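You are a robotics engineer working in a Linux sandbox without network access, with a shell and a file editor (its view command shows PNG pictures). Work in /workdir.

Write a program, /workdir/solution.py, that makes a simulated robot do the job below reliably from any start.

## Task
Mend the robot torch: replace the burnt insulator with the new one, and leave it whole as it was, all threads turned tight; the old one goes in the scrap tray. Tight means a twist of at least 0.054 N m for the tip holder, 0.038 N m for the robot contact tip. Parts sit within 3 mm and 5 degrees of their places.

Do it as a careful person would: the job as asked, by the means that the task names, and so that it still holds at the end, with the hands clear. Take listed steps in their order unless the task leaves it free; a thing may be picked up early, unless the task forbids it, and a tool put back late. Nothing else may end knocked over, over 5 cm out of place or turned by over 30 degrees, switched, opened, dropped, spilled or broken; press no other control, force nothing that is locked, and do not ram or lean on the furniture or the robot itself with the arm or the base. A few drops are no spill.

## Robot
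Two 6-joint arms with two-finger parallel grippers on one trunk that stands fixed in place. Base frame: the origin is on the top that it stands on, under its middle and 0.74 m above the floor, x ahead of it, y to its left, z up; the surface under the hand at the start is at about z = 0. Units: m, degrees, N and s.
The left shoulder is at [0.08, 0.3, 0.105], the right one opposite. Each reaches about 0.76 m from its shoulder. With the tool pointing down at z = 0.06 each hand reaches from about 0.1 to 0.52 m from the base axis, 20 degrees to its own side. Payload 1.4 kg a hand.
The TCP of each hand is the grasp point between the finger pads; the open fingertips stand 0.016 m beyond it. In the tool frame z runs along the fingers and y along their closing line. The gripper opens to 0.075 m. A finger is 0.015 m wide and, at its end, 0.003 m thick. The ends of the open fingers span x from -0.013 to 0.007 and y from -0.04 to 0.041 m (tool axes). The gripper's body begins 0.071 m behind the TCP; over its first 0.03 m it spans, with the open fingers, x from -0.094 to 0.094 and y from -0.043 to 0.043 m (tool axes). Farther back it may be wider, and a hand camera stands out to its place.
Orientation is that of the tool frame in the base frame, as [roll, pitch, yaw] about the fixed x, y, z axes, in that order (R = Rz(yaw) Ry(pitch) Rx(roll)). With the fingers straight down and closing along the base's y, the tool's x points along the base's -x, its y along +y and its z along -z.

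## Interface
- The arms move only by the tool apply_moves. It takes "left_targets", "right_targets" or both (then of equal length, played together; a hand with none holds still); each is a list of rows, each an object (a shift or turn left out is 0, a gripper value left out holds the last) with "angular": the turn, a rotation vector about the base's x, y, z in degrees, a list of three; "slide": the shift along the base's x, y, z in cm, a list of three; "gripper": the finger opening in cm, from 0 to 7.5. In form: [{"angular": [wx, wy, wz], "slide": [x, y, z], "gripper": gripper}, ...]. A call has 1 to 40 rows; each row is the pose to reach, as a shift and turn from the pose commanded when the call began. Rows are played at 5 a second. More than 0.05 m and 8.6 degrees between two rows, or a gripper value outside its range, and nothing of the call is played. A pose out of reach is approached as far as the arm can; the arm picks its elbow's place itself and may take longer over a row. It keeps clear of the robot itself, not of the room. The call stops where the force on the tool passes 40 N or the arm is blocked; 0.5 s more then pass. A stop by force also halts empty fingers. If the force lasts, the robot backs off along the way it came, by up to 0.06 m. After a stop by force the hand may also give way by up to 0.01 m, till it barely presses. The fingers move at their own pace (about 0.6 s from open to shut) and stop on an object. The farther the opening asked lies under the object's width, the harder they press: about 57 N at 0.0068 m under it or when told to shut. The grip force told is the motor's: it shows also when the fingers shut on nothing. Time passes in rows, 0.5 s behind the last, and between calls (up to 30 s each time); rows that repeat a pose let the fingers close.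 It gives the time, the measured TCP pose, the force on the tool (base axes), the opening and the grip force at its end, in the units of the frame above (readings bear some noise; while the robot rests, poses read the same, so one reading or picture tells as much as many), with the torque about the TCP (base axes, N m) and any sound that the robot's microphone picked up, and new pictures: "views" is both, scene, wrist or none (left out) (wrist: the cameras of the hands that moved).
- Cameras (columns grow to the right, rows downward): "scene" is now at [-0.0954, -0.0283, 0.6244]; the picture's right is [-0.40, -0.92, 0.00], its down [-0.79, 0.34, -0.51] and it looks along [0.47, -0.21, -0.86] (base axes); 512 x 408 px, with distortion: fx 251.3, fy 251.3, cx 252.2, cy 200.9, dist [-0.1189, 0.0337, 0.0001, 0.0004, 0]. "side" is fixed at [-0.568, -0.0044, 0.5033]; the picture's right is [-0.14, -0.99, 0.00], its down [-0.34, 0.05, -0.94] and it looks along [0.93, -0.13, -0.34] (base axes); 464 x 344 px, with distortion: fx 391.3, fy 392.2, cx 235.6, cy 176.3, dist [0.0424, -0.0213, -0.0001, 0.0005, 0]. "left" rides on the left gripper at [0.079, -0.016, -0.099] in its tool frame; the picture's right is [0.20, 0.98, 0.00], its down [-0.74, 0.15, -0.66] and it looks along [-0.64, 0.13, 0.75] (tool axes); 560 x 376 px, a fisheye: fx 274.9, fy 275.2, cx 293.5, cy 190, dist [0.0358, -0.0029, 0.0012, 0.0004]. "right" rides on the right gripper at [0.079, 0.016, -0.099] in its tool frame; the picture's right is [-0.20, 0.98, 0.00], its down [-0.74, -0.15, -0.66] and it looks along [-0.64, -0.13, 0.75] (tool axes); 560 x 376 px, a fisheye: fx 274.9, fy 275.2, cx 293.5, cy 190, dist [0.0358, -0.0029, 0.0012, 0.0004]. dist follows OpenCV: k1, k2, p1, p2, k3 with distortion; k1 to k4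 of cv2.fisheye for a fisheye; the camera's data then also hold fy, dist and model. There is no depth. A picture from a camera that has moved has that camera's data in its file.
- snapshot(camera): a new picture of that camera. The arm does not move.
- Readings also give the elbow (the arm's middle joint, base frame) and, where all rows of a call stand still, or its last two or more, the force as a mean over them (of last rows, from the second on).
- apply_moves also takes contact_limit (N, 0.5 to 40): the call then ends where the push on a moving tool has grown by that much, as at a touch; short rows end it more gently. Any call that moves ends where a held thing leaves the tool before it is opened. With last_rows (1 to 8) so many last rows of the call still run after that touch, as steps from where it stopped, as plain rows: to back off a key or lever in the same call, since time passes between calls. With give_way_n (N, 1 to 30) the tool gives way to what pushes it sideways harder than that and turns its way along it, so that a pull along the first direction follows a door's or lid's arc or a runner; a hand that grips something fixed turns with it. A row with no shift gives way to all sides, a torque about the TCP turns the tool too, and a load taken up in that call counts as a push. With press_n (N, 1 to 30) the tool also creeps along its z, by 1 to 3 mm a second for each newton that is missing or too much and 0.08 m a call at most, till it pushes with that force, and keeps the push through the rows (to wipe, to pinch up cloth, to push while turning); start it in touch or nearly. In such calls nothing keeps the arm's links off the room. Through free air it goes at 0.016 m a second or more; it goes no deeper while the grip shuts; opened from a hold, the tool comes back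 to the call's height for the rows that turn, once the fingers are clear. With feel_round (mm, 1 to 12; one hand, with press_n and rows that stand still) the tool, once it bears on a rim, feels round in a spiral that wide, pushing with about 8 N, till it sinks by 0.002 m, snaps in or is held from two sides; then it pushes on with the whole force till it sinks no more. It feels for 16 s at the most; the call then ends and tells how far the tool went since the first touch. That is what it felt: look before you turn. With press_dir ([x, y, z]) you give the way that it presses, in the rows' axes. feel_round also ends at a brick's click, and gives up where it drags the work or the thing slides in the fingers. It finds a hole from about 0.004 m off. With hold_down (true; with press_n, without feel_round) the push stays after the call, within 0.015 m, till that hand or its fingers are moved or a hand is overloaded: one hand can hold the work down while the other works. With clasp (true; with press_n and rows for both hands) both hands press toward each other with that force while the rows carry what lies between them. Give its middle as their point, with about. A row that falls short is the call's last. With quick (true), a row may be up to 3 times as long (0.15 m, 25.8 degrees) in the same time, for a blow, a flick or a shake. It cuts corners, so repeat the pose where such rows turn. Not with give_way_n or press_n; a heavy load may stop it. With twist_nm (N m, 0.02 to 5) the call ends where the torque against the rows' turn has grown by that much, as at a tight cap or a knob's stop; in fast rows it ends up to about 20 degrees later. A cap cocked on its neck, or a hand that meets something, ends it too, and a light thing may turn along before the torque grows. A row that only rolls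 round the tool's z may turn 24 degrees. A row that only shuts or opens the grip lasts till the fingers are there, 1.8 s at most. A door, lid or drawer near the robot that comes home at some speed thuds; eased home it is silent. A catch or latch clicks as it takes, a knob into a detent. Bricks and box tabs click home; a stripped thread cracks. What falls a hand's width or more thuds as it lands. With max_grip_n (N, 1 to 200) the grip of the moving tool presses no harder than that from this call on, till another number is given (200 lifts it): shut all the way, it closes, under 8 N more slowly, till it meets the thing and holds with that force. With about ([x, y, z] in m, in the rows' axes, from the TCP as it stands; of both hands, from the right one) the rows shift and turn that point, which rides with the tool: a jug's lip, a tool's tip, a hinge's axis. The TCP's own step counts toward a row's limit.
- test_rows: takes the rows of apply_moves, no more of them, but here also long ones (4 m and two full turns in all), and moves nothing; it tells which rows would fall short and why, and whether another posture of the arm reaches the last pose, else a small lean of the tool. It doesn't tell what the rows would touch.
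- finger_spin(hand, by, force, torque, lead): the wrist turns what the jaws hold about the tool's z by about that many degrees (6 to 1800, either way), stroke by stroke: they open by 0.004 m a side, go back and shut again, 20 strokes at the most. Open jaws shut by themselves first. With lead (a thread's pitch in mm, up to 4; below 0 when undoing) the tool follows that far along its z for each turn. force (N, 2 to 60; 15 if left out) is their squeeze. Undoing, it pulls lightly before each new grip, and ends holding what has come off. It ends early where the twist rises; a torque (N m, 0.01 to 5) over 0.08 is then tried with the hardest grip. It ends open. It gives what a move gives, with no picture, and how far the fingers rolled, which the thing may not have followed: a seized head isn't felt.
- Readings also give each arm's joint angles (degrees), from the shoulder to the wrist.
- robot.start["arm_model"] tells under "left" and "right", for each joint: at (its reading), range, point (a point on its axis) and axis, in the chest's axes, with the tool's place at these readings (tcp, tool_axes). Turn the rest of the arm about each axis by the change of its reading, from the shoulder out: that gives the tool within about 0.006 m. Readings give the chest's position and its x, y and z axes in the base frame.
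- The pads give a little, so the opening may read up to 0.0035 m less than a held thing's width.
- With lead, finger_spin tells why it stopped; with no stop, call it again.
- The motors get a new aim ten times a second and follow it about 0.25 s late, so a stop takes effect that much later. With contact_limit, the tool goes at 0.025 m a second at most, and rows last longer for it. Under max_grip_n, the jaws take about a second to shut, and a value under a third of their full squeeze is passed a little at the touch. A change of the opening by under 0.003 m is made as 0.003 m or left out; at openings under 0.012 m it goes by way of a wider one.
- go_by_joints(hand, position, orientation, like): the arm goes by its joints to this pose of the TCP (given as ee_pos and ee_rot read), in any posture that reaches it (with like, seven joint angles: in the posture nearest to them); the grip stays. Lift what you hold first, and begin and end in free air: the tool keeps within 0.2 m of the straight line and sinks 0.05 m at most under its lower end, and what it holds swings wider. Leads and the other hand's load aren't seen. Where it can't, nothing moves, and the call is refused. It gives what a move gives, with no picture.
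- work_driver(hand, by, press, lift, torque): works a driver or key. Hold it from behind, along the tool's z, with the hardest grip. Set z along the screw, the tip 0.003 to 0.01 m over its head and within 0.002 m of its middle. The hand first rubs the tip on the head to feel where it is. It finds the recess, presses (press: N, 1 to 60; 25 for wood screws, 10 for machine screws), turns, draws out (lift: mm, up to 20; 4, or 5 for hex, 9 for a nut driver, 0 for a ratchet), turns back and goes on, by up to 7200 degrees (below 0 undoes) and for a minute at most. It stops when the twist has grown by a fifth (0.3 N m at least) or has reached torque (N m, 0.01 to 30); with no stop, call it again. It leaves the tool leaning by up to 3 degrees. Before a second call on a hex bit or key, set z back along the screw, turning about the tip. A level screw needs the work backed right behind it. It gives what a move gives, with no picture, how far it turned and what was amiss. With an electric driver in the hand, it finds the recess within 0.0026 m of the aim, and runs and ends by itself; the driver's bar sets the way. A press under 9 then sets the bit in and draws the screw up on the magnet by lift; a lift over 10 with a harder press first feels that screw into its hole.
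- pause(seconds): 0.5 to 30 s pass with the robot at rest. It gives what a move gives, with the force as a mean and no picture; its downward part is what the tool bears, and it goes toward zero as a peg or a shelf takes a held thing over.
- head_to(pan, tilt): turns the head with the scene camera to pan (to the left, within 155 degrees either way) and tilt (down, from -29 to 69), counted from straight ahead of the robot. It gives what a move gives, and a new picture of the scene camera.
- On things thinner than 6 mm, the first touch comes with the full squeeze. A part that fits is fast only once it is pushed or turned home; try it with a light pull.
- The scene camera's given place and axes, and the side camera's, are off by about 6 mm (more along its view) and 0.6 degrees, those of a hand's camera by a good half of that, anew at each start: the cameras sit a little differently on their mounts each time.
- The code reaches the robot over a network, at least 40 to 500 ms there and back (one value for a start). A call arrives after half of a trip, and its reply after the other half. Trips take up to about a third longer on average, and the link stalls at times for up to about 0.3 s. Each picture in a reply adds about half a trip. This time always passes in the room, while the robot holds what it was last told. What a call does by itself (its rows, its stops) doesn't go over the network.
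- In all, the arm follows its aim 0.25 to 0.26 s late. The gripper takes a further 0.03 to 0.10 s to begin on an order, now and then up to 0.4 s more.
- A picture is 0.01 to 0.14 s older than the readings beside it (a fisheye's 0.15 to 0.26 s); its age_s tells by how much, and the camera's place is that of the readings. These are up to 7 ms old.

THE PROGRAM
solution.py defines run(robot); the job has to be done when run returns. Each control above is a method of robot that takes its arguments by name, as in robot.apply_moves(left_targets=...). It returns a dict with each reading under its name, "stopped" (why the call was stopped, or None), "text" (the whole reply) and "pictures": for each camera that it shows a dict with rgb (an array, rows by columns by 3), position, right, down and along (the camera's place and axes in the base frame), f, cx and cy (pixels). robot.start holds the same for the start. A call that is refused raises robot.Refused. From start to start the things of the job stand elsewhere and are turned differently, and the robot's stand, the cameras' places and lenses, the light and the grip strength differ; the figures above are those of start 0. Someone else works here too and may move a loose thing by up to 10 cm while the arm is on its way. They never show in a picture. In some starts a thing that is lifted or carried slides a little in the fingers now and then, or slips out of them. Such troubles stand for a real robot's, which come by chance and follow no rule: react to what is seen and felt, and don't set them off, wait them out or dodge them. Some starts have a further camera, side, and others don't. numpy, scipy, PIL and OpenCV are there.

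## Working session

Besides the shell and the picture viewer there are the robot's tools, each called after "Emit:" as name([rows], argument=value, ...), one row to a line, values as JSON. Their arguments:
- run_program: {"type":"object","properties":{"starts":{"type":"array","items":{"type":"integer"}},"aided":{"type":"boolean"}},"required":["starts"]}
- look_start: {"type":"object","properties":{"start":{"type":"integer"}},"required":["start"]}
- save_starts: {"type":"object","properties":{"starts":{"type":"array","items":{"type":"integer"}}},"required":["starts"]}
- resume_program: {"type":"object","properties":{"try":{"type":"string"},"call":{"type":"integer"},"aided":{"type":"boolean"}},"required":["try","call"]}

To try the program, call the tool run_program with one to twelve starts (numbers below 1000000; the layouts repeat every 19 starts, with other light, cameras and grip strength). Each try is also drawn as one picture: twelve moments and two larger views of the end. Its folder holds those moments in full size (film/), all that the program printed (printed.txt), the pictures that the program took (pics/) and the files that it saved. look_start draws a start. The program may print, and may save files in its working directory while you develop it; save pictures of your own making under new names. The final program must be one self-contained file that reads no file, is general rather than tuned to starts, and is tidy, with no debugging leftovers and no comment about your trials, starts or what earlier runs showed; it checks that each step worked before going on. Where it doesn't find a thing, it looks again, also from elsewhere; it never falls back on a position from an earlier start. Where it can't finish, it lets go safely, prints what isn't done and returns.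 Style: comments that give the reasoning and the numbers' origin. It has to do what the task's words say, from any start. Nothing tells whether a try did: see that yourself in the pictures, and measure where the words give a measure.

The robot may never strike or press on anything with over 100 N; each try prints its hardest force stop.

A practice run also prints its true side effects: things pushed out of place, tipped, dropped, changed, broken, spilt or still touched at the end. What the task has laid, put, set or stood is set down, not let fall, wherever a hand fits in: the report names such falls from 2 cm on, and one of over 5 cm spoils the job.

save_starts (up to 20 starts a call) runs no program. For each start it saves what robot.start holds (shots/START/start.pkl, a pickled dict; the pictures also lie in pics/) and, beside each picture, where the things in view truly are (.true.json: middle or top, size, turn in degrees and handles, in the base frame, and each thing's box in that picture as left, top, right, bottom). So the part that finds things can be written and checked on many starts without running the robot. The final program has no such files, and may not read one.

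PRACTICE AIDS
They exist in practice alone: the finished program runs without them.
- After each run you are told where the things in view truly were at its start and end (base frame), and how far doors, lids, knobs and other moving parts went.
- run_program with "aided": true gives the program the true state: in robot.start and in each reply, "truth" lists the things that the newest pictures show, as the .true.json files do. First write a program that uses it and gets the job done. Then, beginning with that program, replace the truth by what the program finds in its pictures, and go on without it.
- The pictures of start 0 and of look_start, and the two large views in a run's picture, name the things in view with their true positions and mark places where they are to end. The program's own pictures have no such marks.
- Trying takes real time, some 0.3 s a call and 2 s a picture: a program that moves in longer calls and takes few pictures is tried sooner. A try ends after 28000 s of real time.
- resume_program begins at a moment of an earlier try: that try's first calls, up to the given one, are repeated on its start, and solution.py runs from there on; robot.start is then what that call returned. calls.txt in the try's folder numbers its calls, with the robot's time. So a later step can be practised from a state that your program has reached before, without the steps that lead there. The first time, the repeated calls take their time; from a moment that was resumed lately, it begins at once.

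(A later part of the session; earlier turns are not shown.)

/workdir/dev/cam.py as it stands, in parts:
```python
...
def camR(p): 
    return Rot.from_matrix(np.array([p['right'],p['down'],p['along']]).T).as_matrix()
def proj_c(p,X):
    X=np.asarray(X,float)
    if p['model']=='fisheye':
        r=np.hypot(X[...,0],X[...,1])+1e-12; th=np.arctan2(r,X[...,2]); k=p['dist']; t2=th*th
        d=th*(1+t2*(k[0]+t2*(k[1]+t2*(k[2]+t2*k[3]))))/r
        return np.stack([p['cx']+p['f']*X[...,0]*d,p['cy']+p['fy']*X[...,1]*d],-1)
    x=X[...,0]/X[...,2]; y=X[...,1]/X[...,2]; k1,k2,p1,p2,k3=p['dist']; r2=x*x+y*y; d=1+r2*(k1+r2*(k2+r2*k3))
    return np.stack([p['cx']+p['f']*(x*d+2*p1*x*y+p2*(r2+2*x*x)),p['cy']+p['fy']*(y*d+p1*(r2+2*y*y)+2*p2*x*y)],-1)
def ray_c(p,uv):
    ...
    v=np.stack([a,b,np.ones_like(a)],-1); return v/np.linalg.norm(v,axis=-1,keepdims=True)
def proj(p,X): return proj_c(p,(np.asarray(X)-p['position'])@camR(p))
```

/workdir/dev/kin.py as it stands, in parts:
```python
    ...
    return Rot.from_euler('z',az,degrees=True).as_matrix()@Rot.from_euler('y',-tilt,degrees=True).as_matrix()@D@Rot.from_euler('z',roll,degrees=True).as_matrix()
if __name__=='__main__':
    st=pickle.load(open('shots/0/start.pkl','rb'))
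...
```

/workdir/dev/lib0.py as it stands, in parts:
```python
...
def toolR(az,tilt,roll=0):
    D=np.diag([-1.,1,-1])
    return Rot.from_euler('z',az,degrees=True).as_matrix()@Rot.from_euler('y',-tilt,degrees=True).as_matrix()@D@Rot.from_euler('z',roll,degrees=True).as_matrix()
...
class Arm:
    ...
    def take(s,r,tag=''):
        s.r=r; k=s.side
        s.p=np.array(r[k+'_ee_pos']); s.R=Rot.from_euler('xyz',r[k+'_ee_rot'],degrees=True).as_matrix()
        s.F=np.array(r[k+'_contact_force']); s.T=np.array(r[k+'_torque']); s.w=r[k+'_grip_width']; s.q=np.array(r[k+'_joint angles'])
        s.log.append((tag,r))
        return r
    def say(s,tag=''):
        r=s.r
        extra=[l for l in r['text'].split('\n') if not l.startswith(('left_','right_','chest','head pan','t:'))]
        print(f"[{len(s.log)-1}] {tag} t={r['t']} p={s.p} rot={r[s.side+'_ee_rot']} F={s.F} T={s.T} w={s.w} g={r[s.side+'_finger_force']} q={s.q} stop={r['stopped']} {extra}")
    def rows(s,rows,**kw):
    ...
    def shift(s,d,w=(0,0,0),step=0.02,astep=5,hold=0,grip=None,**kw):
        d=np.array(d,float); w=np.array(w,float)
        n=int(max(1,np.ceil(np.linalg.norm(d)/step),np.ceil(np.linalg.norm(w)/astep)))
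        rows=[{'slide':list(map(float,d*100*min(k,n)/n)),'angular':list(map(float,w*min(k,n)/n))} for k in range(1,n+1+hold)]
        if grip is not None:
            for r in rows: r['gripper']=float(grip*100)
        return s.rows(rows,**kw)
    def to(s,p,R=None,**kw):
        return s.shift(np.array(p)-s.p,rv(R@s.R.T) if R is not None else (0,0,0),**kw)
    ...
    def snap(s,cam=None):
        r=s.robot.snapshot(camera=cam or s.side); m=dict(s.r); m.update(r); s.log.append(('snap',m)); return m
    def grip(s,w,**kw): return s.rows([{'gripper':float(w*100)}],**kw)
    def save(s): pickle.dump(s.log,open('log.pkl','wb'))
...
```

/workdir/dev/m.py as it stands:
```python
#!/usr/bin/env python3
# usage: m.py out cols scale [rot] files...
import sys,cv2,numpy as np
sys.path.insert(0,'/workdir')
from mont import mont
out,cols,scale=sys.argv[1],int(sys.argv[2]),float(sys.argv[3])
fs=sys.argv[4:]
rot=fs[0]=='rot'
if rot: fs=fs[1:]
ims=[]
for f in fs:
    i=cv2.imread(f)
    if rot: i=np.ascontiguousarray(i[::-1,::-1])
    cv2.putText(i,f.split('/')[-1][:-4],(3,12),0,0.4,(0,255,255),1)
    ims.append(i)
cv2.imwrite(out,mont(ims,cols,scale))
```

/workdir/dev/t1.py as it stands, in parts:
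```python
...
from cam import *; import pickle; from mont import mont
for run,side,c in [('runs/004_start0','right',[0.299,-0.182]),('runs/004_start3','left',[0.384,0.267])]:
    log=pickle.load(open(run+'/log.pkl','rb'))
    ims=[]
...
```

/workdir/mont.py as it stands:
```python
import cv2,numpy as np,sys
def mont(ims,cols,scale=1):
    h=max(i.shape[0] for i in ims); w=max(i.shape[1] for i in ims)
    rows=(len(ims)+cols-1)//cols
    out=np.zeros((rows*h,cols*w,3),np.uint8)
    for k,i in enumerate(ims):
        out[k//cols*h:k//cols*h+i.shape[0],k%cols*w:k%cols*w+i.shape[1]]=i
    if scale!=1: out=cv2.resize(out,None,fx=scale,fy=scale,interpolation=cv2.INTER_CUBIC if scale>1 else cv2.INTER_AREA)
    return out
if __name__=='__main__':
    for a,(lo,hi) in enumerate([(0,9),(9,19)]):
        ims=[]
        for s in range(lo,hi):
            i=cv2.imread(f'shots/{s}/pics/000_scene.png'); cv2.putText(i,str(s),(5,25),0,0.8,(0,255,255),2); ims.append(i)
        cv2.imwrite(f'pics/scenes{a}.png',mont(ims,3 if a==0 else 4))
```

```bash
cd /workdir; R=$(ls -d runs/* | tail -1); sed 's/\["right joints.*//' $R/printed.txt | cut -c1-190; python3 dev/m.py pics/a.png 4 0.9 rot $(ls $R/pics/*_right.png | sed -n 2,21p)
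```

```text
[1] up t=1.8 p=[ 0.397  -0.2953  0.2024] rot=[179.9, 24.2, 179.9] F=[ 3.7 -0.9  3.1] T=[-0.01  0.03  0.01] w=0.0751 g=0.1 q=[ 0.8  3.6  0.  83.8 68.4 90.2  0.8] stop=None 
[7]  t=8.2 p=[ 0.2982 -0.1818  0.11  ] rot=[-179.9, 19.6, -153.7] F=[1.1 1.  1.2] T=[0.01 0.02 0.02] w=0.05 g=0.0 q=[ 26.4  -9.9   0.  116.8  53.4  90.1   0.1] stop=None 
     {'name': 'robot contact tip', 'centre': [0.299, -0.182, 0.123], 'size': [0.012, 0.012, 0.035], 'yaw': -45.0, 'tilt': 0, 'foot_top_z': [0.105, 0.14]}
     {'name': 'long gas nozzle', 'centre': [0.299, -0.182, 0.095], 'size': [0.027, 0.027, 0.094], 'yaw': -45.0, 'tilt': 0, 'foot_top_z': [0.048, 0.142]}
[9] grip t=10.4 p=[ 0.2974 -0.1799  0.1097] rot=[179.0, 20.0, -153.9] F=[1.  0.6 2. ] T=[0.01 0.08 0.04] w=0.0265 g=33.8 q=[ 26.2 -10.1   0.  117.2  53.   89.1   0.1] stop=None 
     {'name': 'robot contact tip', 'centre': [0.299, -0.182, 0.123], 'size': [0.012, 0.012, 0.035], 'yaw': -45.0, 'tilt': 0, 'foot_top_z': [0.105, 0.14]}
     {'name': 'long gas nozzle', 'centre': [0.299, -0.182, 0.095], 'size': [0.027, 0.027, 0.094], 'yaw': -45.0, 'tilt': 1, 'foot_top_z': [0.048, 0.142]}
[11] pull t=11.3 p=[ 0.2975 -0.1801  0.1099] rot=[179.1, 20.0, -154.0] F=[ 1.1  1.5 -2.2] T=[-0.02  0.03  0.02] w=0.0265 g=33.8 q=[ 26.1 -10.2   0.  117.1  53.   89.1   0.1] stop=None 
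[12] pull t=12.1 p=[ 0.2976 -0.1803  0.11  ] rot=[179.1, 20.0, -154.0] F=[-0.8  1.4 -7.7] T=[ 0.04 -0.12 -0.02] w=0.0265 g=33.9 q=[ 26.1 -10.1   0.  117.1  53.1  89.1   0.1] stop=None 
[13] pull t=12.9 p=[ 0.2979 -0.1805  0.1104] rot=[179.0, 19.8, -154.0] F=[ -0.7   0.7 -12.9] T=[ 0.09 -0.12  0.01] w=0.0265 g=33.9 q=[ 26.1 -10.    0.  116.9  53.3  89.1   0. ] stop=None 
[14] pull t=13.7 p=[ 0.2973 -0.1807  0.1108] rot=[179.0, 19.0, -153.9] F=[  0.3   1.2 -13.8] T=[ 0.08 -0.07  0.04] w=0.0265 g=33.4 q=[ 26.1  -9.4   0.  116.1  54.3  89.    0. ] stop=None 
[15] pull t=14.5 p=[ 0.2962 -0.1806  0.1133] rot=[179.0, 18.5, -153.9] F=[ -1.2   0.7 -17.1] T=[ 0.01 -0.07  0.09] w=0.0265 g=34.1 q=[ 26.2  -9.1   0.  115.3  55.3  89.    0.1] stop=None 
[16] pull t=15.4 p=[ 0.2961 -0.1807  0.1232] rot=[179.0, 18.2, -153.9] F=[-0.5  0.6 -6.7] T=[ 0.08 -0.08  0.03] w=0.0261 g=31.6 q=[ 26.2  -8.9   0.  112.8  57.9  89.1   0.1] stop=None 
[17] pull t=16.2 p=[ 0.2957 -0.1817  0.1377] rot=[179.3, 19.3, -153.9] F=[-0.7  0.5 -2.4] T=[0.   0.02 0.02] w=0.0261 g=31.7 q=[ 26.2 -10.    0.  110.6  60.2  89.3   0.1] stop=None 
[18] pull t=17.0 p=[ 0.2957 -0.1818  0.1428] rot=[179.3, 19.3, -153.9] F=[-0.7 -0.2 -3. ] T=[ 0.07 -0.07  0.03] w=0.0261 g=31.0 q=[ 26.2 -10.    0.  109.4  61.3  89.3   0.1] stop=None 
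     {'name': 'long gas nozzle', 'centre': [0.298, -0.184, 0.126], 'size': [0.027, 0.027, 0.094], 'yaw': -51.0, 'tilt': 3, 'foot_top_z': [0.079, 0.174]}
     {'name': 'burnt insulator', 'centre': [0.299, -0.182, 0.076], 'size': [0.02, 0.02, 0.012], 'yaw': -45.0, 'tilt': 0, 'foot_top_z': [0.07, 0.082]}
[20] pull t=18.9 p=[ 0.2946 -0.1831  0.1749] rot=[179.4, 19.8, -153.9] F=[-2.5 -1.6 -2.8] T=[ 0.05 -0.06  0.02] w=0.0261 g=31.7 q=[ 26.1  -9.8   0.  101.9  68.1  89.4   0. ] stop=None 
     {'name': 'gas diffuser', 'centre': [0.299, -0.182, 0.103], 'size': [0.02, 0.02, 0.018], 'yaw': -45.0, 'tilt': 0, 'foot_top_z': [0.094, 0.112]}
     {'name': 'tip holder', 'centre': [0.299, -0.182, 0.093], 'size': [0.017, 0.019, 0.04], 'yaw': -45.0, 'tilt': 0, 'foot_top_z': [0.073, 0.113]}
     {'name': 'long gas nozzle', 'centre': [0.297, -0.185, 0.159], 'size': [0.027, 0.027, 0.094], 'yaw': -51.0, 'tilt': 3, 'foot_top_z': [0.111, 0.207]}
     {'name': 'burnt insulator', 'centre': [0.299, -0.182, 0.076], 'size': [0.02, 0.02, 0.012], 'yaw': -45.0, 'tilt': 0, 'foot_top_z': [0.07, 0.082]}
[22] pull t=21.6 p=[ 0.2955 -0.1839  0.226 ] rot=[179.6, 19.8, -153.9] F=[-1.  -1.4 -3.7] T=[ 0.06 -0.01  0.01] w=0.0261 g=31.4 q=[26.  -6.4  0.  86.9 79.7 89.6 -0.1] stop=None 
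     {'name': 'gas diffuser', 'centre': [0.299, -0.182, 0.103], 'size': [0.02, 0.02, 0.018], 'yaw': -45.0, 'tilt': 0, 'foot_top_z': [0.094, 0.112]}
     {'name': 'tip holder', 'centre': [0.299, -0.182, 0.093], 'size': [0.017, 0.019, 0.04], 'yaw': -45.0, 'tilt': 0, 'foot_top_z': [0.073, 0.113]}
     {'name': 'robot contact tip', 'centre': [0.299, -0.182, 0.123], 'size': [0.012, 0.012, 0.035], 'yaw': -45.0, 'tilt': 0, 'foot_top_z': [0.105, 0.14]}
     {'name': 'long gas nozzle', 'centre': [0.298, -0.185, 0.21], 'size': [0.027, 0.027, 0.094], 'yaw': -51.0, 'tilt': 3, 'foot_top_z': [0.162, 0.258]}
     {'name': 'burnt insulator', 'centre': [0.299, -0.182, 0.076], 'size': [0.02, 0.02, 0.012], 'yaw': -45.0, 'tilt': 0, 'foot_top_z': [0.07, 0.082]}
[24]  t=23.5 p=[ 0.3423 -0.0818  0.2268] rot=[179.7, 20.0, -153.9] F=[-2.8 -2.8 -5.2] T=[ 0.   -0.01  0.03] w=0.0261 g=31.1 q=[38.1 15.1  0.  63.4 82.  93.7 11.2] stop=None 
     {'name': 'gas diffuser', 'centre': [0.299, -0.182, 0.103], 'size': [0.02, 0.02, 0.018], 'yaw': -45.0, 'tilt': 0, 'foot_top_z': [0.094, 0.112]}
     {'name': 'tip holder', 'centre': [0.299, -0.182, 0.093], 'size': [0.017, 0.019, 0.04], 'yaw': -45.0, 'tilt': 0, 'foot_top_z': [0.073, 0.113]}
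     {'name': 'robot contact tip', 'centre': [0.299, -0.182, 0.123], 'size': [0.012, 0.012, 0.035], 'yaw': -45.0, 'tilt': 0, 'foot_top_z': [0.105, 0.14]}
     {'name': 'long gas nozzle', 'centre': [0.346, -0.084, 0.21], 'size': [0.027, 0.027, 0.094], 'yaw': -51.0, 'tilt': 4, 'foot_top_z': [0.162, 0.258]}
     {'name': 'burnt insulator', 'centre': [0.299, -0.182, 0.076], 'size': [0.02, 0.02, 0.012], 'yaw': -45.0, 'tilt': 0, 'foot_top_z': [0.07, 0.082]}
[26]  t=25.8 p=[ 0.3391 -0.0785  0.0809] rot=[179.8, 19.5, -153.9] F=[ 1.7  0.6 -0.1] T=[-0.01  0.04  0.04] w=0.0261 g=31.3 q=[ 38.9  10.9   0.  102.4  47.6  94.   12. ] stop=None 
     {'name': 'gas diffuser', 'centre': [0.299, -0.182, 0.103], 'size': [0.02, 0.02, 0.018], 'yaw': -45.0, 'tilt': 0, 'foot_top_z': [0.094, 0.112]}
     {'name': 'tip holder', 'centre': [0.299, -0.182, 0.093], 'size': [0.017, 0.019, 0.04], 'yaw': -45.0, 'tilt': 0, 'foot_top_z': [0.073, 0.113]}
     {'name': 'robot contact tip', 'centre': [0.299, -0.182, 0.123], 'size': [0.012, 0.012, 0.035], 'yaw': -45.0, 'tilt': 0, 'foot_top_z': [0.105, 0.14]}
     {'name': 'long gas nozzle', 'centre': [0.344, -0.084, 0.064], 'size': [0.027, 0.027, 0.094], 'yaw': -51.0, 'tilt': 3, 'foot_top_z': [0.016, 0.112]}
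     {'name': 'burnt insulator', 'centre': [0.299, -0.182, 0.076], 'size': [0.02, 0.02, 0.012], 'yaw': -45.0, 'tilt': 0, 'foot_top_z': [0.07, 0.082]}
[28] down t=27.8 p=[ 0.3391 -0.0783  0.0647] rot=[179.6, 20.2, -154.0] F=[-1.2 -1.7  0.5] T=[ 0.02  0.   -0.01] w=0.0261 g=31.6 q=[ 38.9  10.9   0.  106.3  43.   94.1  12.1] stop=stopped in 
     {'name': 'gas diffuser', 'centre': [0.299, -0.182, 0.103], 'size': [0.02, 0.02, 0.018], 'yaw': -45.0, 'tilt': 0, 'foot_top_z': [0.094, 0.112]}
     {'name': 'tip holder', 'centre': [0.299, -0.182, 0.093], 'size': [0.017, 0.019, 0.04], 'yaw': -45.0, 'tilt': 0, 'foot_top_z': [0.073, 0.113]}
     {'name': 'robot contact tip', 'centre': [0.299, -0.182, 0.123], 'size': [0.012, 0.012, 0.035], 'yaw': -45.0, 'tilt': 0, 'foot_top_z': [0.105, 0.14]}
     {'name': 'long gas nozzle', 'centre': [0.344, -0.084, 0.048], 'size': [0.027, 0.027, 0.094], 'yaw': -51.0, 'tilt': 4, 'foot_top_z': [0.0, 0.096]}
     {'name': 'burnt insulator', 'centre': [0.299, -0.182, 0.076], 'size': [0.02, 0.02, 0.012], 'yaw': -45.0, 'tilt': 0, 'foot_top_z': [0.07, 0.082]}
[30]  t=28.9 p=[ 0.3391 -0.0783  0.0647] rot=[179.6, 20.2, -154.0] F=[-0.3 -0.2 -0.2] T=[0.01 0.02 0.01] w=0.0601 g=0.0 q=[ 38.9  10.9   0.  106.3  43.   94.1  12.1] stop=None 
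     {'name': 'gas diffuser', 'centre': [0.299, -0.182, 0.103], 'size': [0.02, 0.02, 0.018], 'yaw': -45.0, 'tilt': 0, 'foot_top_z': [0.094, 0.112]}
     {'name': 'tip holder', 'centre': [0.299, -0.182, 0.093], 'size': [0.017, 0.019, 0.04], 'yaw': -45.0, 'tilt': 0, 'foot_top_z': [0.073, 0.113]}
     {'name': 'robot contact tip', 'centre': [0.299, -0.182, 0.123], 'size': [0.012, 0.012, 0.035], 'yaw': -45.0, 'tilt': 0, 'foot_top_z': [0.105, 0.14]}
     {'name': 'long gas nozzle', 'centre': [0.347, -0.083, 0.047], 'size': [0.027, 0.027, 0.094], 'yaw': -52.0, 'tilt': 0, 'foot_top_z': [0.0, 0.094]}
     {'name': 'burnt insulator', 'centre': [0.299, -0.182, 0.076], 'size': [0.02, 0.02, 0.012], 'yaw': -45.0, 'tilt': 0, 'foot_top_z': [0.07, 0.082]}
     {'name': 'gas diffuser', 'centre': [0.299, -0.182, 0.103], 'size': [0.02, 0.02, 0.018], 'yaw': -45.0, 'tilt': 0, 'foot_top_z': [0.094, 0.112]}
     {'name': 'tip holder', 'centre': [0.299, -0.182, 0.093], 'size': [0.017, 0.019, 0.04], 'yaw': -45.0, 'tilt': 0, 'foot_top_z': [0.073, 0.113]}
     {'name': 'robot contact tip', 'centre': [0.299, -0.182, 0.123], 'size': [0.012, 0.012, 0.035], 'yaw': -45.0, 'tilt': 0, 'foot_top_z': [0.105, 0.14]}
     {'name': 'long gas nozzle', 'centre': [0.347, -0.083, 0.047], 'size': [0.027, 0.027, 0.094], 'yaw': -52.0, 'tilt': 0, 'foot_top_z': [0.0, 0.094]}
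     {'name': 'burnt insulator', 'centre': [0.299, -0.182, 0.076], 'size': [0.02, 0.02, 0.012], 'yaw': -45.0, 'tilt': 0, 'foot_top_z': [0.07, 0.082]}
[34]  t=33.3 p=[ 0.302  -0.1782  0.1901] rot=[-179.1, 15.0, -154.0] F=[1.3 1.5 0.2] T=[-0.01 -0.02 -0.04] w=0.0601 g=0.1 q=[27.3 -2.7  0.  91.6 76.2 91.2  1.2] stop=None 
     {'name': 'gas diffuser', 'centre': [0.299, -0.182, 0.103], 'size': [0.02, 0.02, 0.018], 'yaw': -45.0, 'tilt': 0, 'foot_top_z': [0.094, 0.112]}
     {'name': 'tip holder', 'centre': [0.299, -0.182, 0.093], 'size': [0.017, 0.019, 0.04], 'yaw': -45.0, 'tilt': 0, 'foot_top_z': [0.073, 0.113]}
     {'name': 'robot contact tip', 'centre': [0.299, -0.182, 0.123], 'size': [0.012, 0.012, 0.035], 'yaw': -45.0, 'tilt': 0, 'foot_top_z': [0.105, 0.14]}
     {'name': 'long gas nozzle', 'centre': [0.347, -0.083, 0.047], 'size': [0.027, 0.027, 0.094], 'yaw': -52.0, 'tilt': 0, 'foot_top_z': [0.0, 0.094]}
     {'name': 'burnt insulator', 'centre': [0.299, -0.182, 0.076], 'size': [0.02, 0.02, 0.012], 'yaw': -45.0, 'tilt': 0, 'foot_top_z': [0.07, 0.082]}
[36]  t=35.0 p=[ 0.2968 -0.182   0.1643] rot=[179.6, 6.1, -153.8] F=[0.4 0.2 0.6] T=[-0.03 -0.04  0.  ] w=0.0601 g=0.0 q=[26.2  2.9  0.  91.9 79.1 89.6  0. ] stop=None 
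     {'name': 'gas diffuser', 'centre': [0.299, -0.182, 0.103], 'size': [0.02, 0.02, 0.018], 'yaw': -45.0, 'tilt': 0, 'foot_top_z': [0.094, 0.112]}
     {'name': 'tip holder', 'centre': [0.299, -0.182, 0.093], 'size': [0.017, 0.019, 0.04], 'yaw': -45.0, 'tilt': 0, 'foot_top_z': [0.073, 0.113]}
     {'name': 'robot contact tip', 'centre': [0.299, -0.182, 0.123], 'size': [0.012, 0.012, 0.035], 'yaw': -45.0, 'tilt': 0, 'foot_top_z': [0.105, 0.14]}
     {'name': 'long gas nozzle', 'centre': [0.347, -0.083, 0.047], 'size': [0.027, 0.027, 0.094], 'yaw': -52.0, 'tilt': 0, 'foot_top_z': [0.0, 0.094]}
     {'name': 'burnt insulator', 'centre': [0.299, -0.182, 0.076], 'size': [0.02, 0.02, 0.012], 'yaw': -45.0, 'tilt': 0, 'foot_top_z': [0.07, 0.082]}
[38]  t=36.7 p=[ 0.28   -0.1912  0.1166] rot=[179.7, 3.3, -153.6] F=[2.3 1.6 0.7] T=[ 0.02  0.04 -0.04] w=0.0601 g=0.1 q=[ 26.2   0.7   0.  105.3  70.7  89.7  -0.3] stop=None 
     {'name': 'gas diffuser', 'centre': [0.299, -0.182, 0.103], 'size': [0.02, 0.02, 0.018], 'yaw': -45.0, 'tilt': 0, 'foot_top_z': [0.094, 0.112]}
     {'name': 'tip holder', 'centre': [0.299, -0.182, 0.093], 'size': [0.017, 0.019, 0.04], 'yaw': -45.0, 'tilt': 0, 'foot_top_z': [0.073, 0.113]}
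     {'name': 'robot contact tip', 'centre': [0.299, -0.182, 0.123], 'size': [0.012, 0.012, 0.035], 'yaw': -45.0, 'tilt': 0, 'foot_top_z': [0.105, 0.14]}
     {'name': 'long gas nozzle', 'centre': [0.347, -0.083, 0.047], 'size': [0.027, 0.027, 0.094], 'yaw': -52.0, 'tilt': 0, 'foot_top_z': [0.0, 0.094]}
     {'name': 'burnt insulator', 'centre': [0.299, -0.182, 0.076], 'size': [0.02, 0.02, 0.012], 'yaw': -45.0, 'tilt': 0, 'foot_top_z': [0.07, 0.082]}
[40]  t=39.0 p=[ 0.2908 -0.1874  0.1094] rot=[-179.8, 29.7, -153.7] F=[1.5 1.2 1. ] T=[-0.03  0.01 -0.05] w=0.0601 g=0.2 q=[ 26.1 -21.4   0.  127.7  44.   90.1  -0.2] stop=None 
     {'name': 'gas diffuser', 'centre': [0.299, -0.182, 0.103], 'size': [0.02, 0.02, 0.018], 'yaw': -45.0, 'tilt': 0, 'foot_top_z': [0.094, 0.112]}
     {'name': 'tip holder', 'centre': [0.299, -0.182, 0.093], 'size': [0.017, 0.019, 0.04], 'yaw': -45.0, 'tilt': 0, 'foot_top_z': [0.073, 0.113]}
     {'name': 'robot contact tip', 'centre': [0.299, -0.182, 0.123], 'size': [0.012, 0.012, 0.035], 'yaw': -45.0, 'tilt': 0, 'foot_top_z': [0.105, 0.14]}
     {'name': 'long gas nozzle', 'centre': [0.347, -0.083, 0.047], 'size': [0.027, 0.027, 0.094], 'yaw': -52.0, 'tilt': 0, 'foot_top_z': [0.0, 0.094]}
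     {'name': 'burnt insulator', 'centre': [0.299, -0.182, 0.076], 'size': [0.02, 0.02, 0.012], 'yaw': -45.0, 'tilt': 0, 'foot_top_z': [0.07, 0.082]}
[42]  t=40.5 p=[ 0.2992 -0.1821  0.0937] rot=[-180.0, 31.0, -153.7] F=[0.1 0.  1.5] T=[-0.01  0.02 -0.04] w=0.0601 g=0.0 q=[ 26.2 -19.9   0.  130.7  38.2  90.   -0.1] stop=None 
     {'name': 'gas diffuser', 'centre': [0.299, -0.182, 0.103], 'size': [0.02, 0.02, 0.018], 'yaw': -45.0, 'tilt': 0, 'foot_top_z': [0.094, 0.112]}
     {'name': 'tip holder', 'centre': [0.299, -0.182, 0.093], 'size': [0.017, 0.019, 0.04], 'yaw': -45.0, 'tilt': 0, 'foot_top_z': [0.073, 0.113]}
     {'name': 'robot contact tip', 'centre': [0.299, -0.182, 0.123], 'size': [0.012, 0.012, 0.035], 'yaw': -45.0, 'tilt': 0, 'foot_top_z': [0.105, 0.14]}
     {'name': 'long gas nozzle', 'centre': [0.347, -0.083, 0.047], 'size': [0.027, 0.027, 0.094], 'yaw': -52.0, 'tilt': 0, 'foot_top_z': [0.0, 0.094]}
     {'name': 'burnt insulator', 'centre': [0.299, -0.182, 0.076], 'size': [0.02, 0.02, 0.012], 'yaw': -45.0, 'tilt': 0, 'foot_top_z': [0.07, 0.082]}
```

View /workdir/pics/a.png

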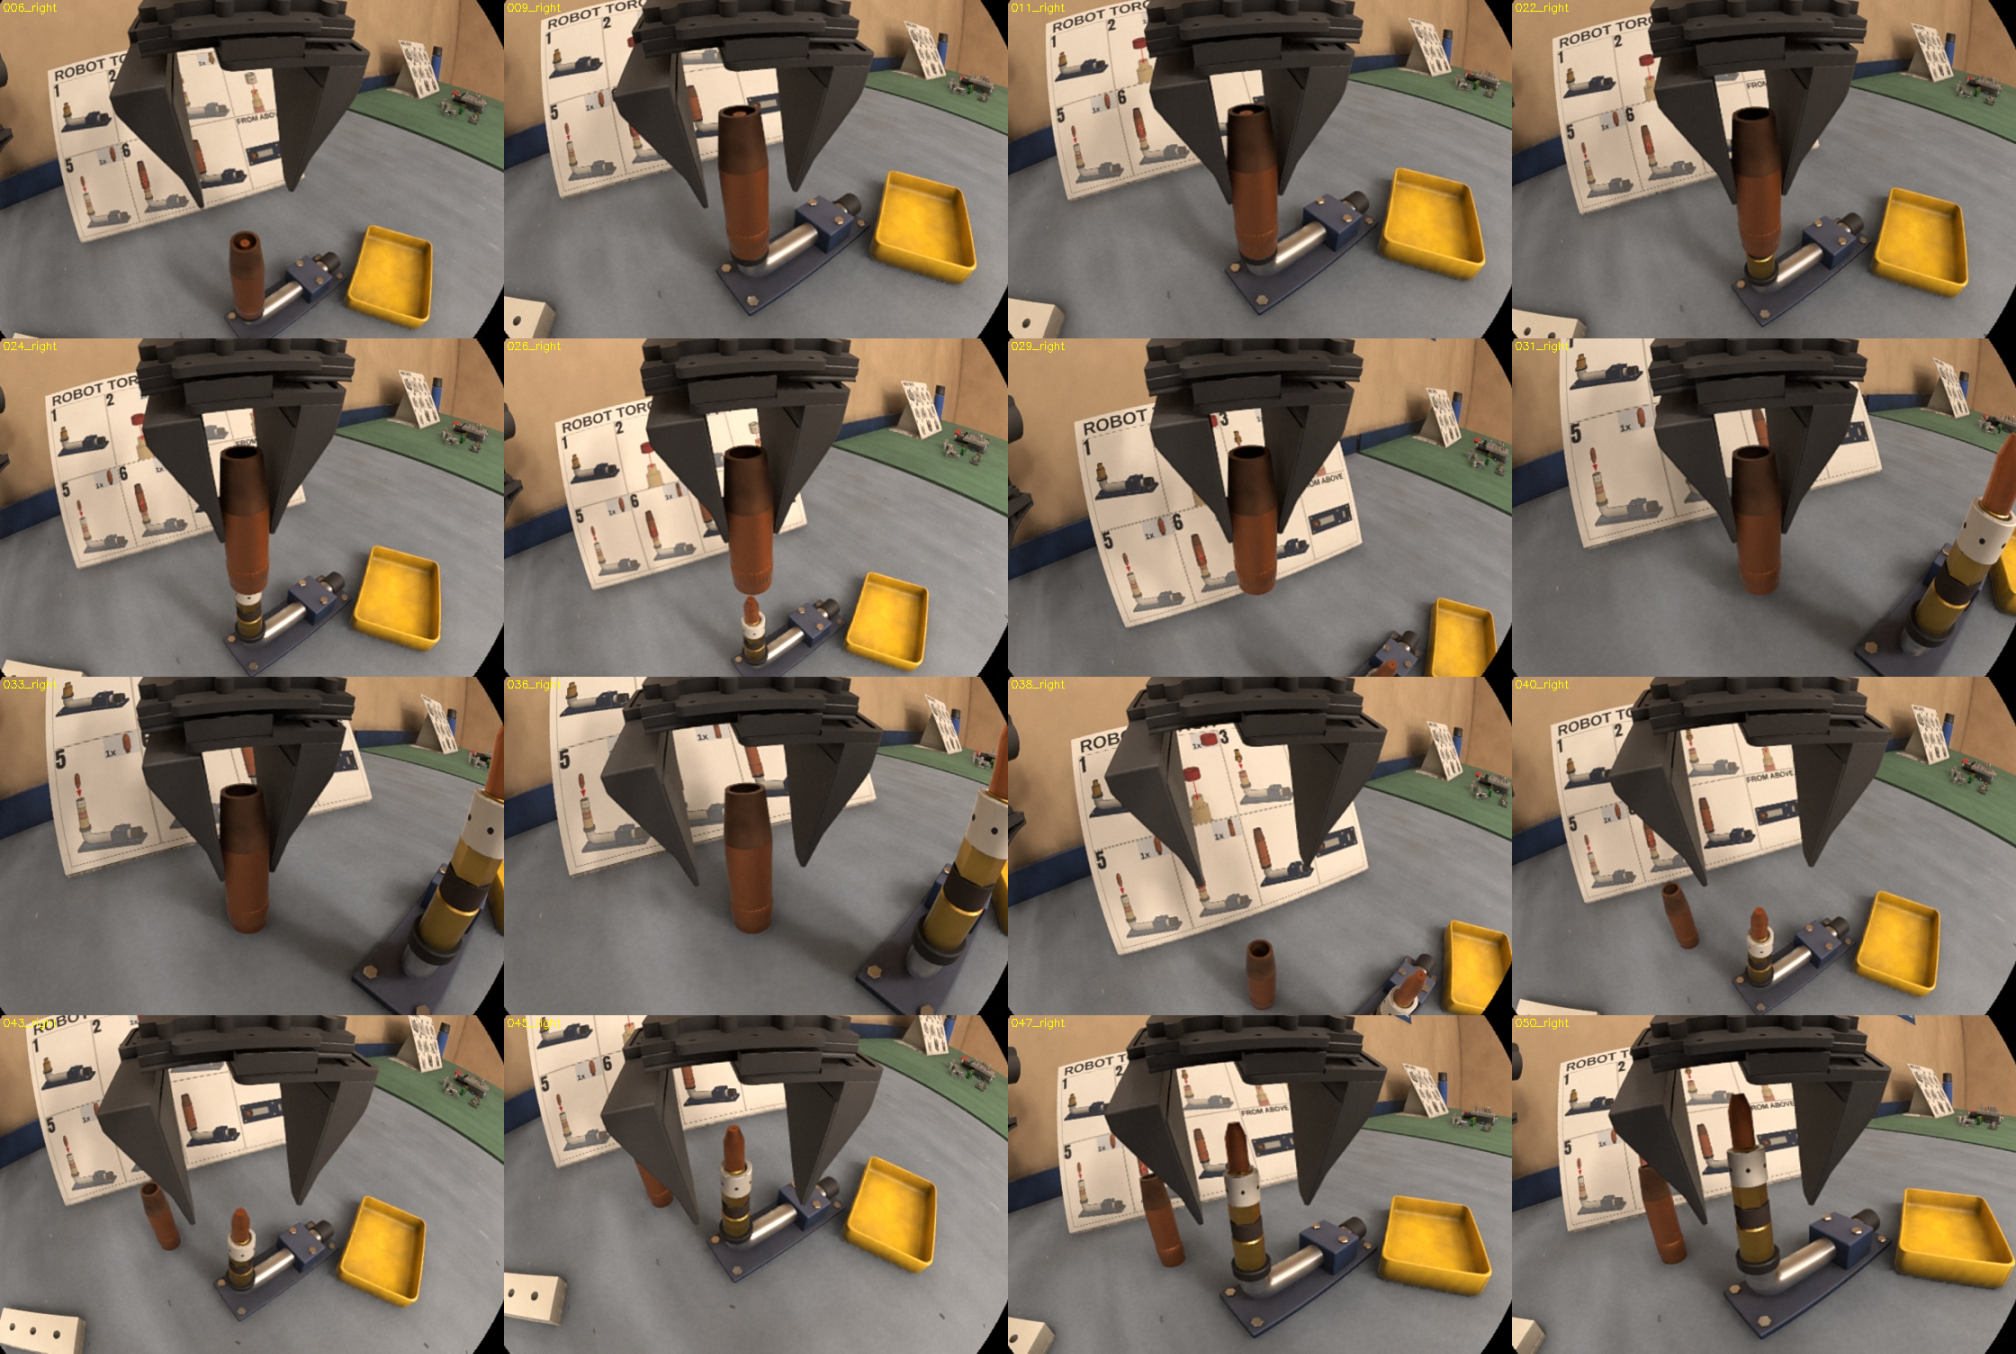

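```bash
cd /workdir
python3 - <<'E'
s=open('/workdir/dev/lib0.py').read()
s=s.replace("""'chest','head pan','t:'))]""","""'chest','head pan','t:','left joints','right joints','stops so far'))]""")
s=s.replace("""p={s.p} rot=""","""p={np.round(s.p*1000,1).tolist()} rot=""").replace("F={s.F} T={s.T}","F={s.F.tolist()} T={s.T.tolist()}").replace(" q={s.q} stop={r['stopped']} {extra}"," {r['stopped'] or ''} {extra or ''}")
s+='''
def tr(r,*names):
    for t in r.get('truth',[]):
        if any(n in t['name'] for n in names): print('     *',t['name'],t['centre'],'yaw',t['yaw'],'tilt',t['tilt'])
Z=np.array([0,0,1.])
'''
open('/workdir/dev/lib0.py','w').write(s)
E
cat > dev/e3.py <<'E'
def run(robot):
    c=np.array([0.299,-0.182,0]); side='right'
    A=Arm(robot,side)
    base=np.array([0.06,0.3 if side=='left' else -0.3,0])
    d=c-base; az=np.degrees(np.arctan2(d[1],d[0]))
    R=toolR(az,0); c=c+[0,0.001,0]
    A.grip(0.03)
    A.to(c+.165*Z,R); A.to(c+.135*Z,R);A.to(c+.135*Z,R); A.say(); tr(A.snap(),'tip')
    A.grip(0,max_grip_n=20); A.say('grip'); tr(A.snap(),'tip')
    for k in range(4):
        A.take(robot.finger_spin(hand=side,by=-720,force=20,lead=-1.0)); A.say('spin'); tr(A.snap(),'tip')
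        if A.w<0.0135: break
    A.shift([0,0,0.02]); A.say(); tr(A.snap(),'tip')
    A.save()
E
cat dev/lib0.py dev/e3.py > solution.py
```

```text
(no output)
```

Emit:
resume_program(try="runs/005_start0", call=44, aided=true)

```text
start 0: the program ran to its end; ended at 268 s after 17 calls; force stops 0; side effects: rt diffuser is still touched; picture: runs/006_start0/film.png
truly, at the start (base frame, m): new insulator middle [0.179, -0.199, 0.006], turned -111.0 degrees; robot contact tip middle [0.299, -0.182, 0.123], turned -45.0 degrees; long gas nozzle middle [0.299, -0.182, 0.095], turned -45.0 degrees; scrap top [0.372, -0.351, 0.004], turned -22.0 degrees; scrap tray middle [0.372, -0.351, 0.013], turned -22.0 degrees; magnifying glass middle [0.204, 0.43, 0.009], turned -20.0 degrees; parts block middle [0.179, 0.026, 0.009], turned -72.0 degrees; leaflet middle [0.558, -0.009, 0.133], turned -56.0 degrees
truly, at the end (base frame, m): new insulator middle [0.179, -0.199, 0.006], turned -111.0 degrees; gas diffuser middle [0.299, -0.182, 0.12], turned 2.0 degrees; tip holder middle [0.299, -0.182, 0.093], turned -45.0 degrees; robot contact tip middle [0.299, -0.182, 0.124], turned -135.0 degrees; long gas nozzle middle [0.347, -0.083, 0.047], turned -52.0 degrees; burnt insulator middle [0.299, -0.182, 0.076], turned -45.0 degrees; scrap top [0.372, -0.351, 0.004], turned -22.0 degrees; magnifying glass middle [0.204, 0.43, 0.009], turned -20.0 degrees; scrap tray middle [0.372, -0.351, 0.013], turned -22.0 degrees; parts block middle [0.179, 0.026, 0.009], turned -72.0 degrees; leaflet middle [0.558, -0.009, 0.133], turned -56.0 degrees
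[4]  t=47.1 p=[298.9, -181.2, 133.1] rot=[180.0, -0.5, -153.9] F=[1.8, 0.8, 1.0] T=[0.04, 0.07, 0.03] w=0.0292 g=0.0  
     * tip holder [0.299, -0.182, 0.093] yaw -45.0 tilt 0
     * robot contact tip [0.299, -0.182, 0.123] yaw -45.0 tilt 0
[6] grip t=49.2 p=[297.7, -178.7, 132.9] rot=[179.7, -0.5, -154.0] F=[0.8, 0.5, 0.9] T=[0.11, 0.05, 0.03] w=0.0112 g=24.1  
     * tip holder [0.299, -0.182, 0.093] yaw -45.0 tilt 0
     * robot contact tip [0.299, -0.182, 0.123] yaw -45.0 tilt 0
[8] spin t=119.6 p=[298.7, -171.8, 130.3] rot=[179.3, 0.2, -53.7] F=[-0.9, -1.2, -0.4] T=[0.03, 0.01, 0.01] w=0.0751 g=0.0  ['fingers rolled: -281.0', 'strokes: 4']
     * tip holder [0.299, -0.182, 0.093] yaw -45.0 tilt 0
     * robot contact tip [0.299, -0.182, 0.124] yaw -135.0 tilt 0
[10] spin t=187.7 p=[298.3, -170.6, 125.7] rot=[179.5, 0.5, -53.4] F=[1.6, 1.2, 1.0] T=[0.01, -0.02, -0.03] w=0.0751 g=0.0  ['fingers rolled: -27.0', 'strokes: 2']
     * tip holder [0.299, -0.182, 0.093] yaw -45.0 tilt 0
     * robot contact tip [0.299, -0.182, 0.124] yaw -135.0 tilt 0
[12] spin t=230.0 p=[299.1, -170.4, 126.4] rot=[179.5, 0.6, -52.7] F=[2.1, 0.7, 1.9] T=[-0.03, 0.04, -0.05] w=0.0191 g=17.4 the arm has no room for the strokes ['fingers rolled: -23.0', 'strokes: 3', 'stopped: the arm has no room for the strokes']
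     * tip holder [0.299, -0.182, 0.093] yaw -45.0 tilt 0
     * robot contact tip [0.299, -0.182, 0.124] yaw -135.0 tilt 0
[14] spin t=266.6 p=[300.4, -171.9, 125.0] rot=[179.2, 0.8, -33.9] F=[0.8, 0.6, 0.8] T=[0.02, -0.01, -0.02] w=0.0189 g=16.7 the arm has no room for the strokes ['fingers rolled: -3.0', 'strokes: 3', 'stopped: the arm has no room for the strokes']
     * tip holder [0.299, -0.182, 0.093] yaw -45.0 tilt 0
     * robot contact tip [0.299, -0.182, 0.124] yaw -135.0 tilt 0
[16]  t=267.5 p=[298.6, -172.6, 141.4] rot=[178.9, 1.0, -33.8] F=[-0.6, 0.0, -2.1] T=[0.05, -0.01, 0.0] w=0.0189 g=16.3  
     * tip holder [0.299, -0.182, 0.093] yaw -45.0 tilt 0
     * robot contact tip [0.299, -0.182, 0.124] yaw -135.0 tilt 0
```

```bash
cd /workdir; cat > dev/ba.py <<'E'
import sys; sys.path.insert(0,'dev'); sys.path.insert(0,'.')
from cam import *; import pickle, itertools
from scipy.optimize import least_squares
from scipy.sparse import lil_matrix
import scipy.sparse as sp, scipy.sparse.linalg as spl
np.set_printoptions(precision=2,suppress=True,linewidth=170)
def load(run,side,n=None):
    log=pickle.load(open(run+'/log.pkl','rb'))
    out=[(r['pictures'][side],r) for tag,r in log if tag=='snap' and side in r['pictures']]
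    return log[0][1],out[:n]
def tracks(pics,maxgap=99):
    G=np.array([cv2.cvtColor(p['rgb'],cv2.COLOR_RGB2GRAY) for p in pics]).astype(np.float32)
    mask=((np.percentile(G,90,axis=0)>np.median(G)*0.8)).astype(np.uint8)
    mask=cv2.erode(cv2.morphologyEx(mask,cv2.MORPH_OPEN,np.ones((5,5))),np.ones((9,9)))
    cv2.imwrite('pics/mask.png',mask*255)
    sift=cv2.SIFT_create(contrastThreshold=0.015,enable_precise_upscale=True)
    K=[sift.detectAndCompute(g.astype(np.uint8),mask) for g in G]
    uv=[np.array([k.pt for k in kp]) for kp,_ in K]; rays=[ray_c(p,u) for p,u in zip(pics,uv)]
    par={}
    def find(a):
        while par.setdefault(a,a)!=a: a=par[a]
        return a
    bf=cv2.BFMatcher()
    for i,j in itertools.combinations(range(len(pics)),2):
        if j-i>maxgap: continue
        m=[a for a,b in bf.knnMatch(K[i][1],K[j][1],k=2) if a.distance<0.72*b.distance]
        if len(m)<15: continue
        a=np.array([x.queryIdx for x in m]); b=np.array([x.trainIdx for x in m])
        ra=rays[i][a]@camR(pics[i]).T; rb=rays[j][b]@camR(pics[j]).T; t=pics[j]['position']-pics[i]['position']
        if np.linalg.norm(t)>0.01:
            n=np.cross(t,ra); n/=np.linalg.norm(n,axis=1)[:,None]; ok=np.abs((n*rb).sum(1))<0.08
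        else: ok=np.linalg.norm(ra-rb,axis=1)<0.1
        ok&=(rays[i][a][:,2]>.3)&(rays[j][b][:,2]>.3)
        a,b=a[ok],b[ok]
        if len(a)<15: continue
        E,inl=cv2.findEssentialMat(rays[i][a][:,:2]/rays[i][a][:,2:],rays[j][b][:,:2]/rays[j][b][:,2:],np.eye(3),cv2.USAC_MAGSAC,0.999,0.003)
        if E is None or inl.sum()<12: continue
        for x,y in zip(a[inl[:,0]>0],b[inl[:,0]>0]): par[find((i,x))]=find((j,y))
    T={}
    for k in list(par): T.setdefault(find(k),[]).append(k)
    T=[t for t in T.values() if len(t)>=3 and len({i for i,_ in t})==len(t)]
    ci=[];pi=[];U=[];X=[]
    for t in T:
        A=np.zeros((3,3));b=np.zeros(3)
        for i,k in t:
            r=camR(pics[i])@rays[i][k]; P=np.eye(3)-np.outer(r,r); A+=P; b+=P@pics[i]['position']
        if np.linalg.eigvalsh(A)[0]<2e-3: x=pics[i]['position']+r*1.0
        else: x=np.linalg.solve(A,b)
        if min((x-pics[i]['position'])@pics[i]['along'] for i,_ in t)<0.03: continue
        for i,k in t: ci.append(i); pi.append(len(X)); U.append(uv[i][k])
        X.append(x)
    return np.array(ci),np.array(pi),np.array(U),np.array(X)
def solve(pic0,posef,th0,prior,ci,pi,U,X,iters=25):
    """posef(th)->(P[n,3],R[n,3,3]); prior(th)->residuals"""
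    th=th0.copy(); X=X.copy(); lam=1e-3
    def res(th,X):
        P,R=posef(th); return (proj_c(pic0,np.einsum('nji,nj->ni',R[ci],X[pi]-P[ci]))-U)
    def cost(th,X,s): 
        e=(res(th,X)**2).sum(1); return (s*s*np.log1p(e/s/s)).sum()/0.09+(prior(th)**2).sum()
    for it in range(iters):
        s=max(0.7,10*0.6**it)
        r=res(th,X); w=np.repeat(1/np.sqrt(1+(r**2).sum(1)/s/s),2)/0.3
        Jt=np.stack([(res(th+1e-6*e,X)-r).ravel()/1e-6 for e in np.eye(len(th))],1)*w[:,None]
        Jx=np.stack([(res(th,X+1e-6*e)-r).ravel()/1e-6 for e in np.eye(3)],1)*w[:,None]
        p0=prior(th); Jp=np.stack([(prior(th+1e-6*e)-p0)/1e-6 for e in np.eye(len(th))],1)
        rw=r.ravel()*w; p2=np.repeat(pi,2)
        V=np.zeros((len(X),3,3)); np.add.at(V,p2,Jx[:,:,None]*Jx[:,None,:]); V+=np.eye(3)*1.0
        JX=sp.csr_matrix((Jx.ravel(),(np.repeat(np.arange(len(p2)),3),(p2[:,None]*3+np.arange(3)).ravel())),shape=(len(p2),3*len(X)))
        W=(JX.T@Jt).reshape(len(X),3,-1); gx=(JX.T@rw).reshape(-1,3)
        H=Jt.T@Jt+Jp.T@Jp; g=Jt.T@rw+Jp.T@p0
        c0=cost(th,X,s)
        for _ in range(8):
            Vi=np.linalg.inv(V*(1+lam*np.eye(3))); VW=Vi@W
            S=H-W.reshape(-1,len(th)).T@VW.reshape(-1,len(th)); gs=g-np.einsum('nia,ni->a',VW,gx)
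            d=-np.linalg.solve(S+lam*np.diag(np.diag(S)),gs); dx=-np.einsum('nij,nj->ni',Vi,gx)-VW@d
            if cost(th+d,X+dx,s)<c0: th+=d; X+=dx; lam=max(lam/10,1e-9); break
            lam*=10
    return th,X,np.linalg.norm(res(th,X),axis=1),S
def free(pics,ci,pi,U,X):
    P0=np.array([p['position'] for p in pics]); R0=np.array([camR(p) for p in pics]); n=len(pics)
    def posef(th):
        t=th.reshape(n,6); return P0+t[:,:3],Rot.from_rotvec(t[:,3:]).as_matrix()@R0
    th,X,e,S=solve(pics[0],posef,np.zeros(6*n),lambda th:(th.reshape(n,6)/np.array([.005]*3+[.04]*3)).ravel(),ci,pi,U,X)
    return th.reshape(n,6),X,e,posef(th)
if __name__=='__main__':
    for run,side in [('runs/004_start0','right'),('runs/004_start3','left')]:
        st,D=load(run,side,14); pics=[d[0] for d in D]
        ci,pi,U,X=tracks(pics); print(len(X),len(ci),np.bincount(ci))
        t,X,e,_=free(pics,ci,pi,U,X); print('median',np.median(e),(e<1).mean())
        for k in range(len(pics)): print(k,t[k,:3]*1000,np.degrees(t[k,3:]),np.array(D[k][1][side+'_joint angles'])[[0,1,3,4,5,6]])
E
time python3 dev/ba.py
```

```text
504 2280 [261 246 250 168 164  99  89  92 124 187 162  95 160 183]
median 0.1783144874886031 0.9328947368421052
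0 [-3.69  1.41 -0.85] [0.52 0.59 0.08] [25.9 -6.5 88.6 77.4 89.9 -0.2]
1 [-0.54 -1.84 -2.58] [0.61 0.52 0.12] [ 26.4 -18.8  97.   80.8  90.    0. ]
2 [-0.02 -0.3  -0.21] [-0.04  0.08  0.09] [ 26.4 -12.5 101.6  81.   90.1   0.1]
3 [-1.28 -2.77 -1.57] [-0.47 -0.66  0.12] [40.1 -8.3 99.8 79.  95.1 28.1]
4 [0.78 3.75 0.44] [0.5  0.91 0.25] [ 12.8  -8.4  98.8  78.3  84.5 -27.4]
5 [1.5  3.37 1.47] [ 0.04  0.38 -0.03] [19.7 -3.6 95.3 76.6 88.1 33. ]
6 [-4.74 -1.73  0.5 ] [-0.05  0.49  0.07] [ 31.9  -2.6  94.   76.5  90.8 -33.6]
7 [4.19 2.94 0.6 ] [-0.23  0.32  0.18] [16.2 -7.6 99.6 76.9 88.3 68.9]
8 [-3.8  -6.49  0.7 ] [-0.46  0.5   0.14] [ 36.6  -7.6  99.6  76.8  91.7 -68.5]
9 [0.06 0.93 0.21] [-0.4  -0.19  0.36] [ 26.6  -8.  101.3  81.7  90.6  -1. ]
10 [1.65 1.1  0.86] [-0.66 -0.39  0.37] [ 26.4  -7.9 109.9  77.6  90.1  -0.2]
11 [2.18 1.61 1.95] [-0.73 -0.38  0.37] [ 26.2  -6.5 116.5  70.   90.    0.1]
12 [ 2.45 -0.84 -0.14] [0.41 0.44 0.3 ] [ 26.1 -25.2 129.9  56.4  89.7   0.4]
13 [ 1.26 -1.13 -1.39] [1.1  0.89 0.31] [ 26.3 -31.6 130.9  50.6  89.9   0. ]
308 1451 [136 145 154 116 110  76  53  89  25 135 110  87 106 109]
median 0.1828693612086738 0.9255685733976567
0 [-1.13 -1.   -1.24] [-0.01 -0.12 -0.23] [ 5.7  5.7 74.9 78.6 90.  -0.8]
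1 [ 0.04 -0.94 -0.62] [ 0.   -0.14 -0.19] [ 5.9 -5.4 87.4 78.2 90.   0.2]
2 [ 0.38 -0.59  0.29] [-0.06 -0.17  0.04] [ 5.9 -0.7 91.2 78.6 90.1  0.1]
3 [ 0.24 -1.64  1.28] [ 0.02 -0.52 -0.12] [ -4.8   4.1  87.5  78.4  85.8 -25. ]
4 [-0.38 -0.42 -1.28] [0.03 0.22 0.18] [16.2  4.  86.7 78.  94.5 24.8]
5 [-1.5  -0.03 -2.1 ] [-0.28 -0.04 -0.2 ] [ 11.7   9.2  81.9  76.9  91.9 -34.3]
6 [ 0.09 -1.05  0.61] [ 0.24  0.03 -0.34] [ 1.1 10.4 80.5 77.1 89.5 34.5]
7 [-1.06  2.52 -3.45] [-0.75  0.18  0.07] [ 13.5   4.9  87.5  76.5  91.1 -70.9]
8 [ 1.83 -1.31  1.66] [ 0.29  0.17 -0.34] [-2.   5.1 87.4 76.6 88.5 70.9]
9 [ 0.7  -0.75  0.33] [-0.09 -0.17  0.36] [ 4.9  5.  88.2 81.7 89.1  0.4]
10 [ 0.67 -0.04  0.68] [-0.1  -0.28  0.54] [ 5.7  4.8 97.4 77.3 89.9 -0.1]
11 [0.94 1.11 0.86] [-0.17 -0.29  0.49] [  5.8   6.5 103.5  70.2  89.9  -0.1]
12 [-0.08  1.99  1.87] [-0.01 -0.08 -0.18] [  6.3 -11.4 120.6  51.7  90.6   0. ]
13 [-0.75  2.16  1.11] [ 0.17 -0.06 -0.56] [  6.2 -17.4 122.7  44.8  90.7   0. ]
real	0m4.549s
user	0m6.363s
sys	0m0.259s
```

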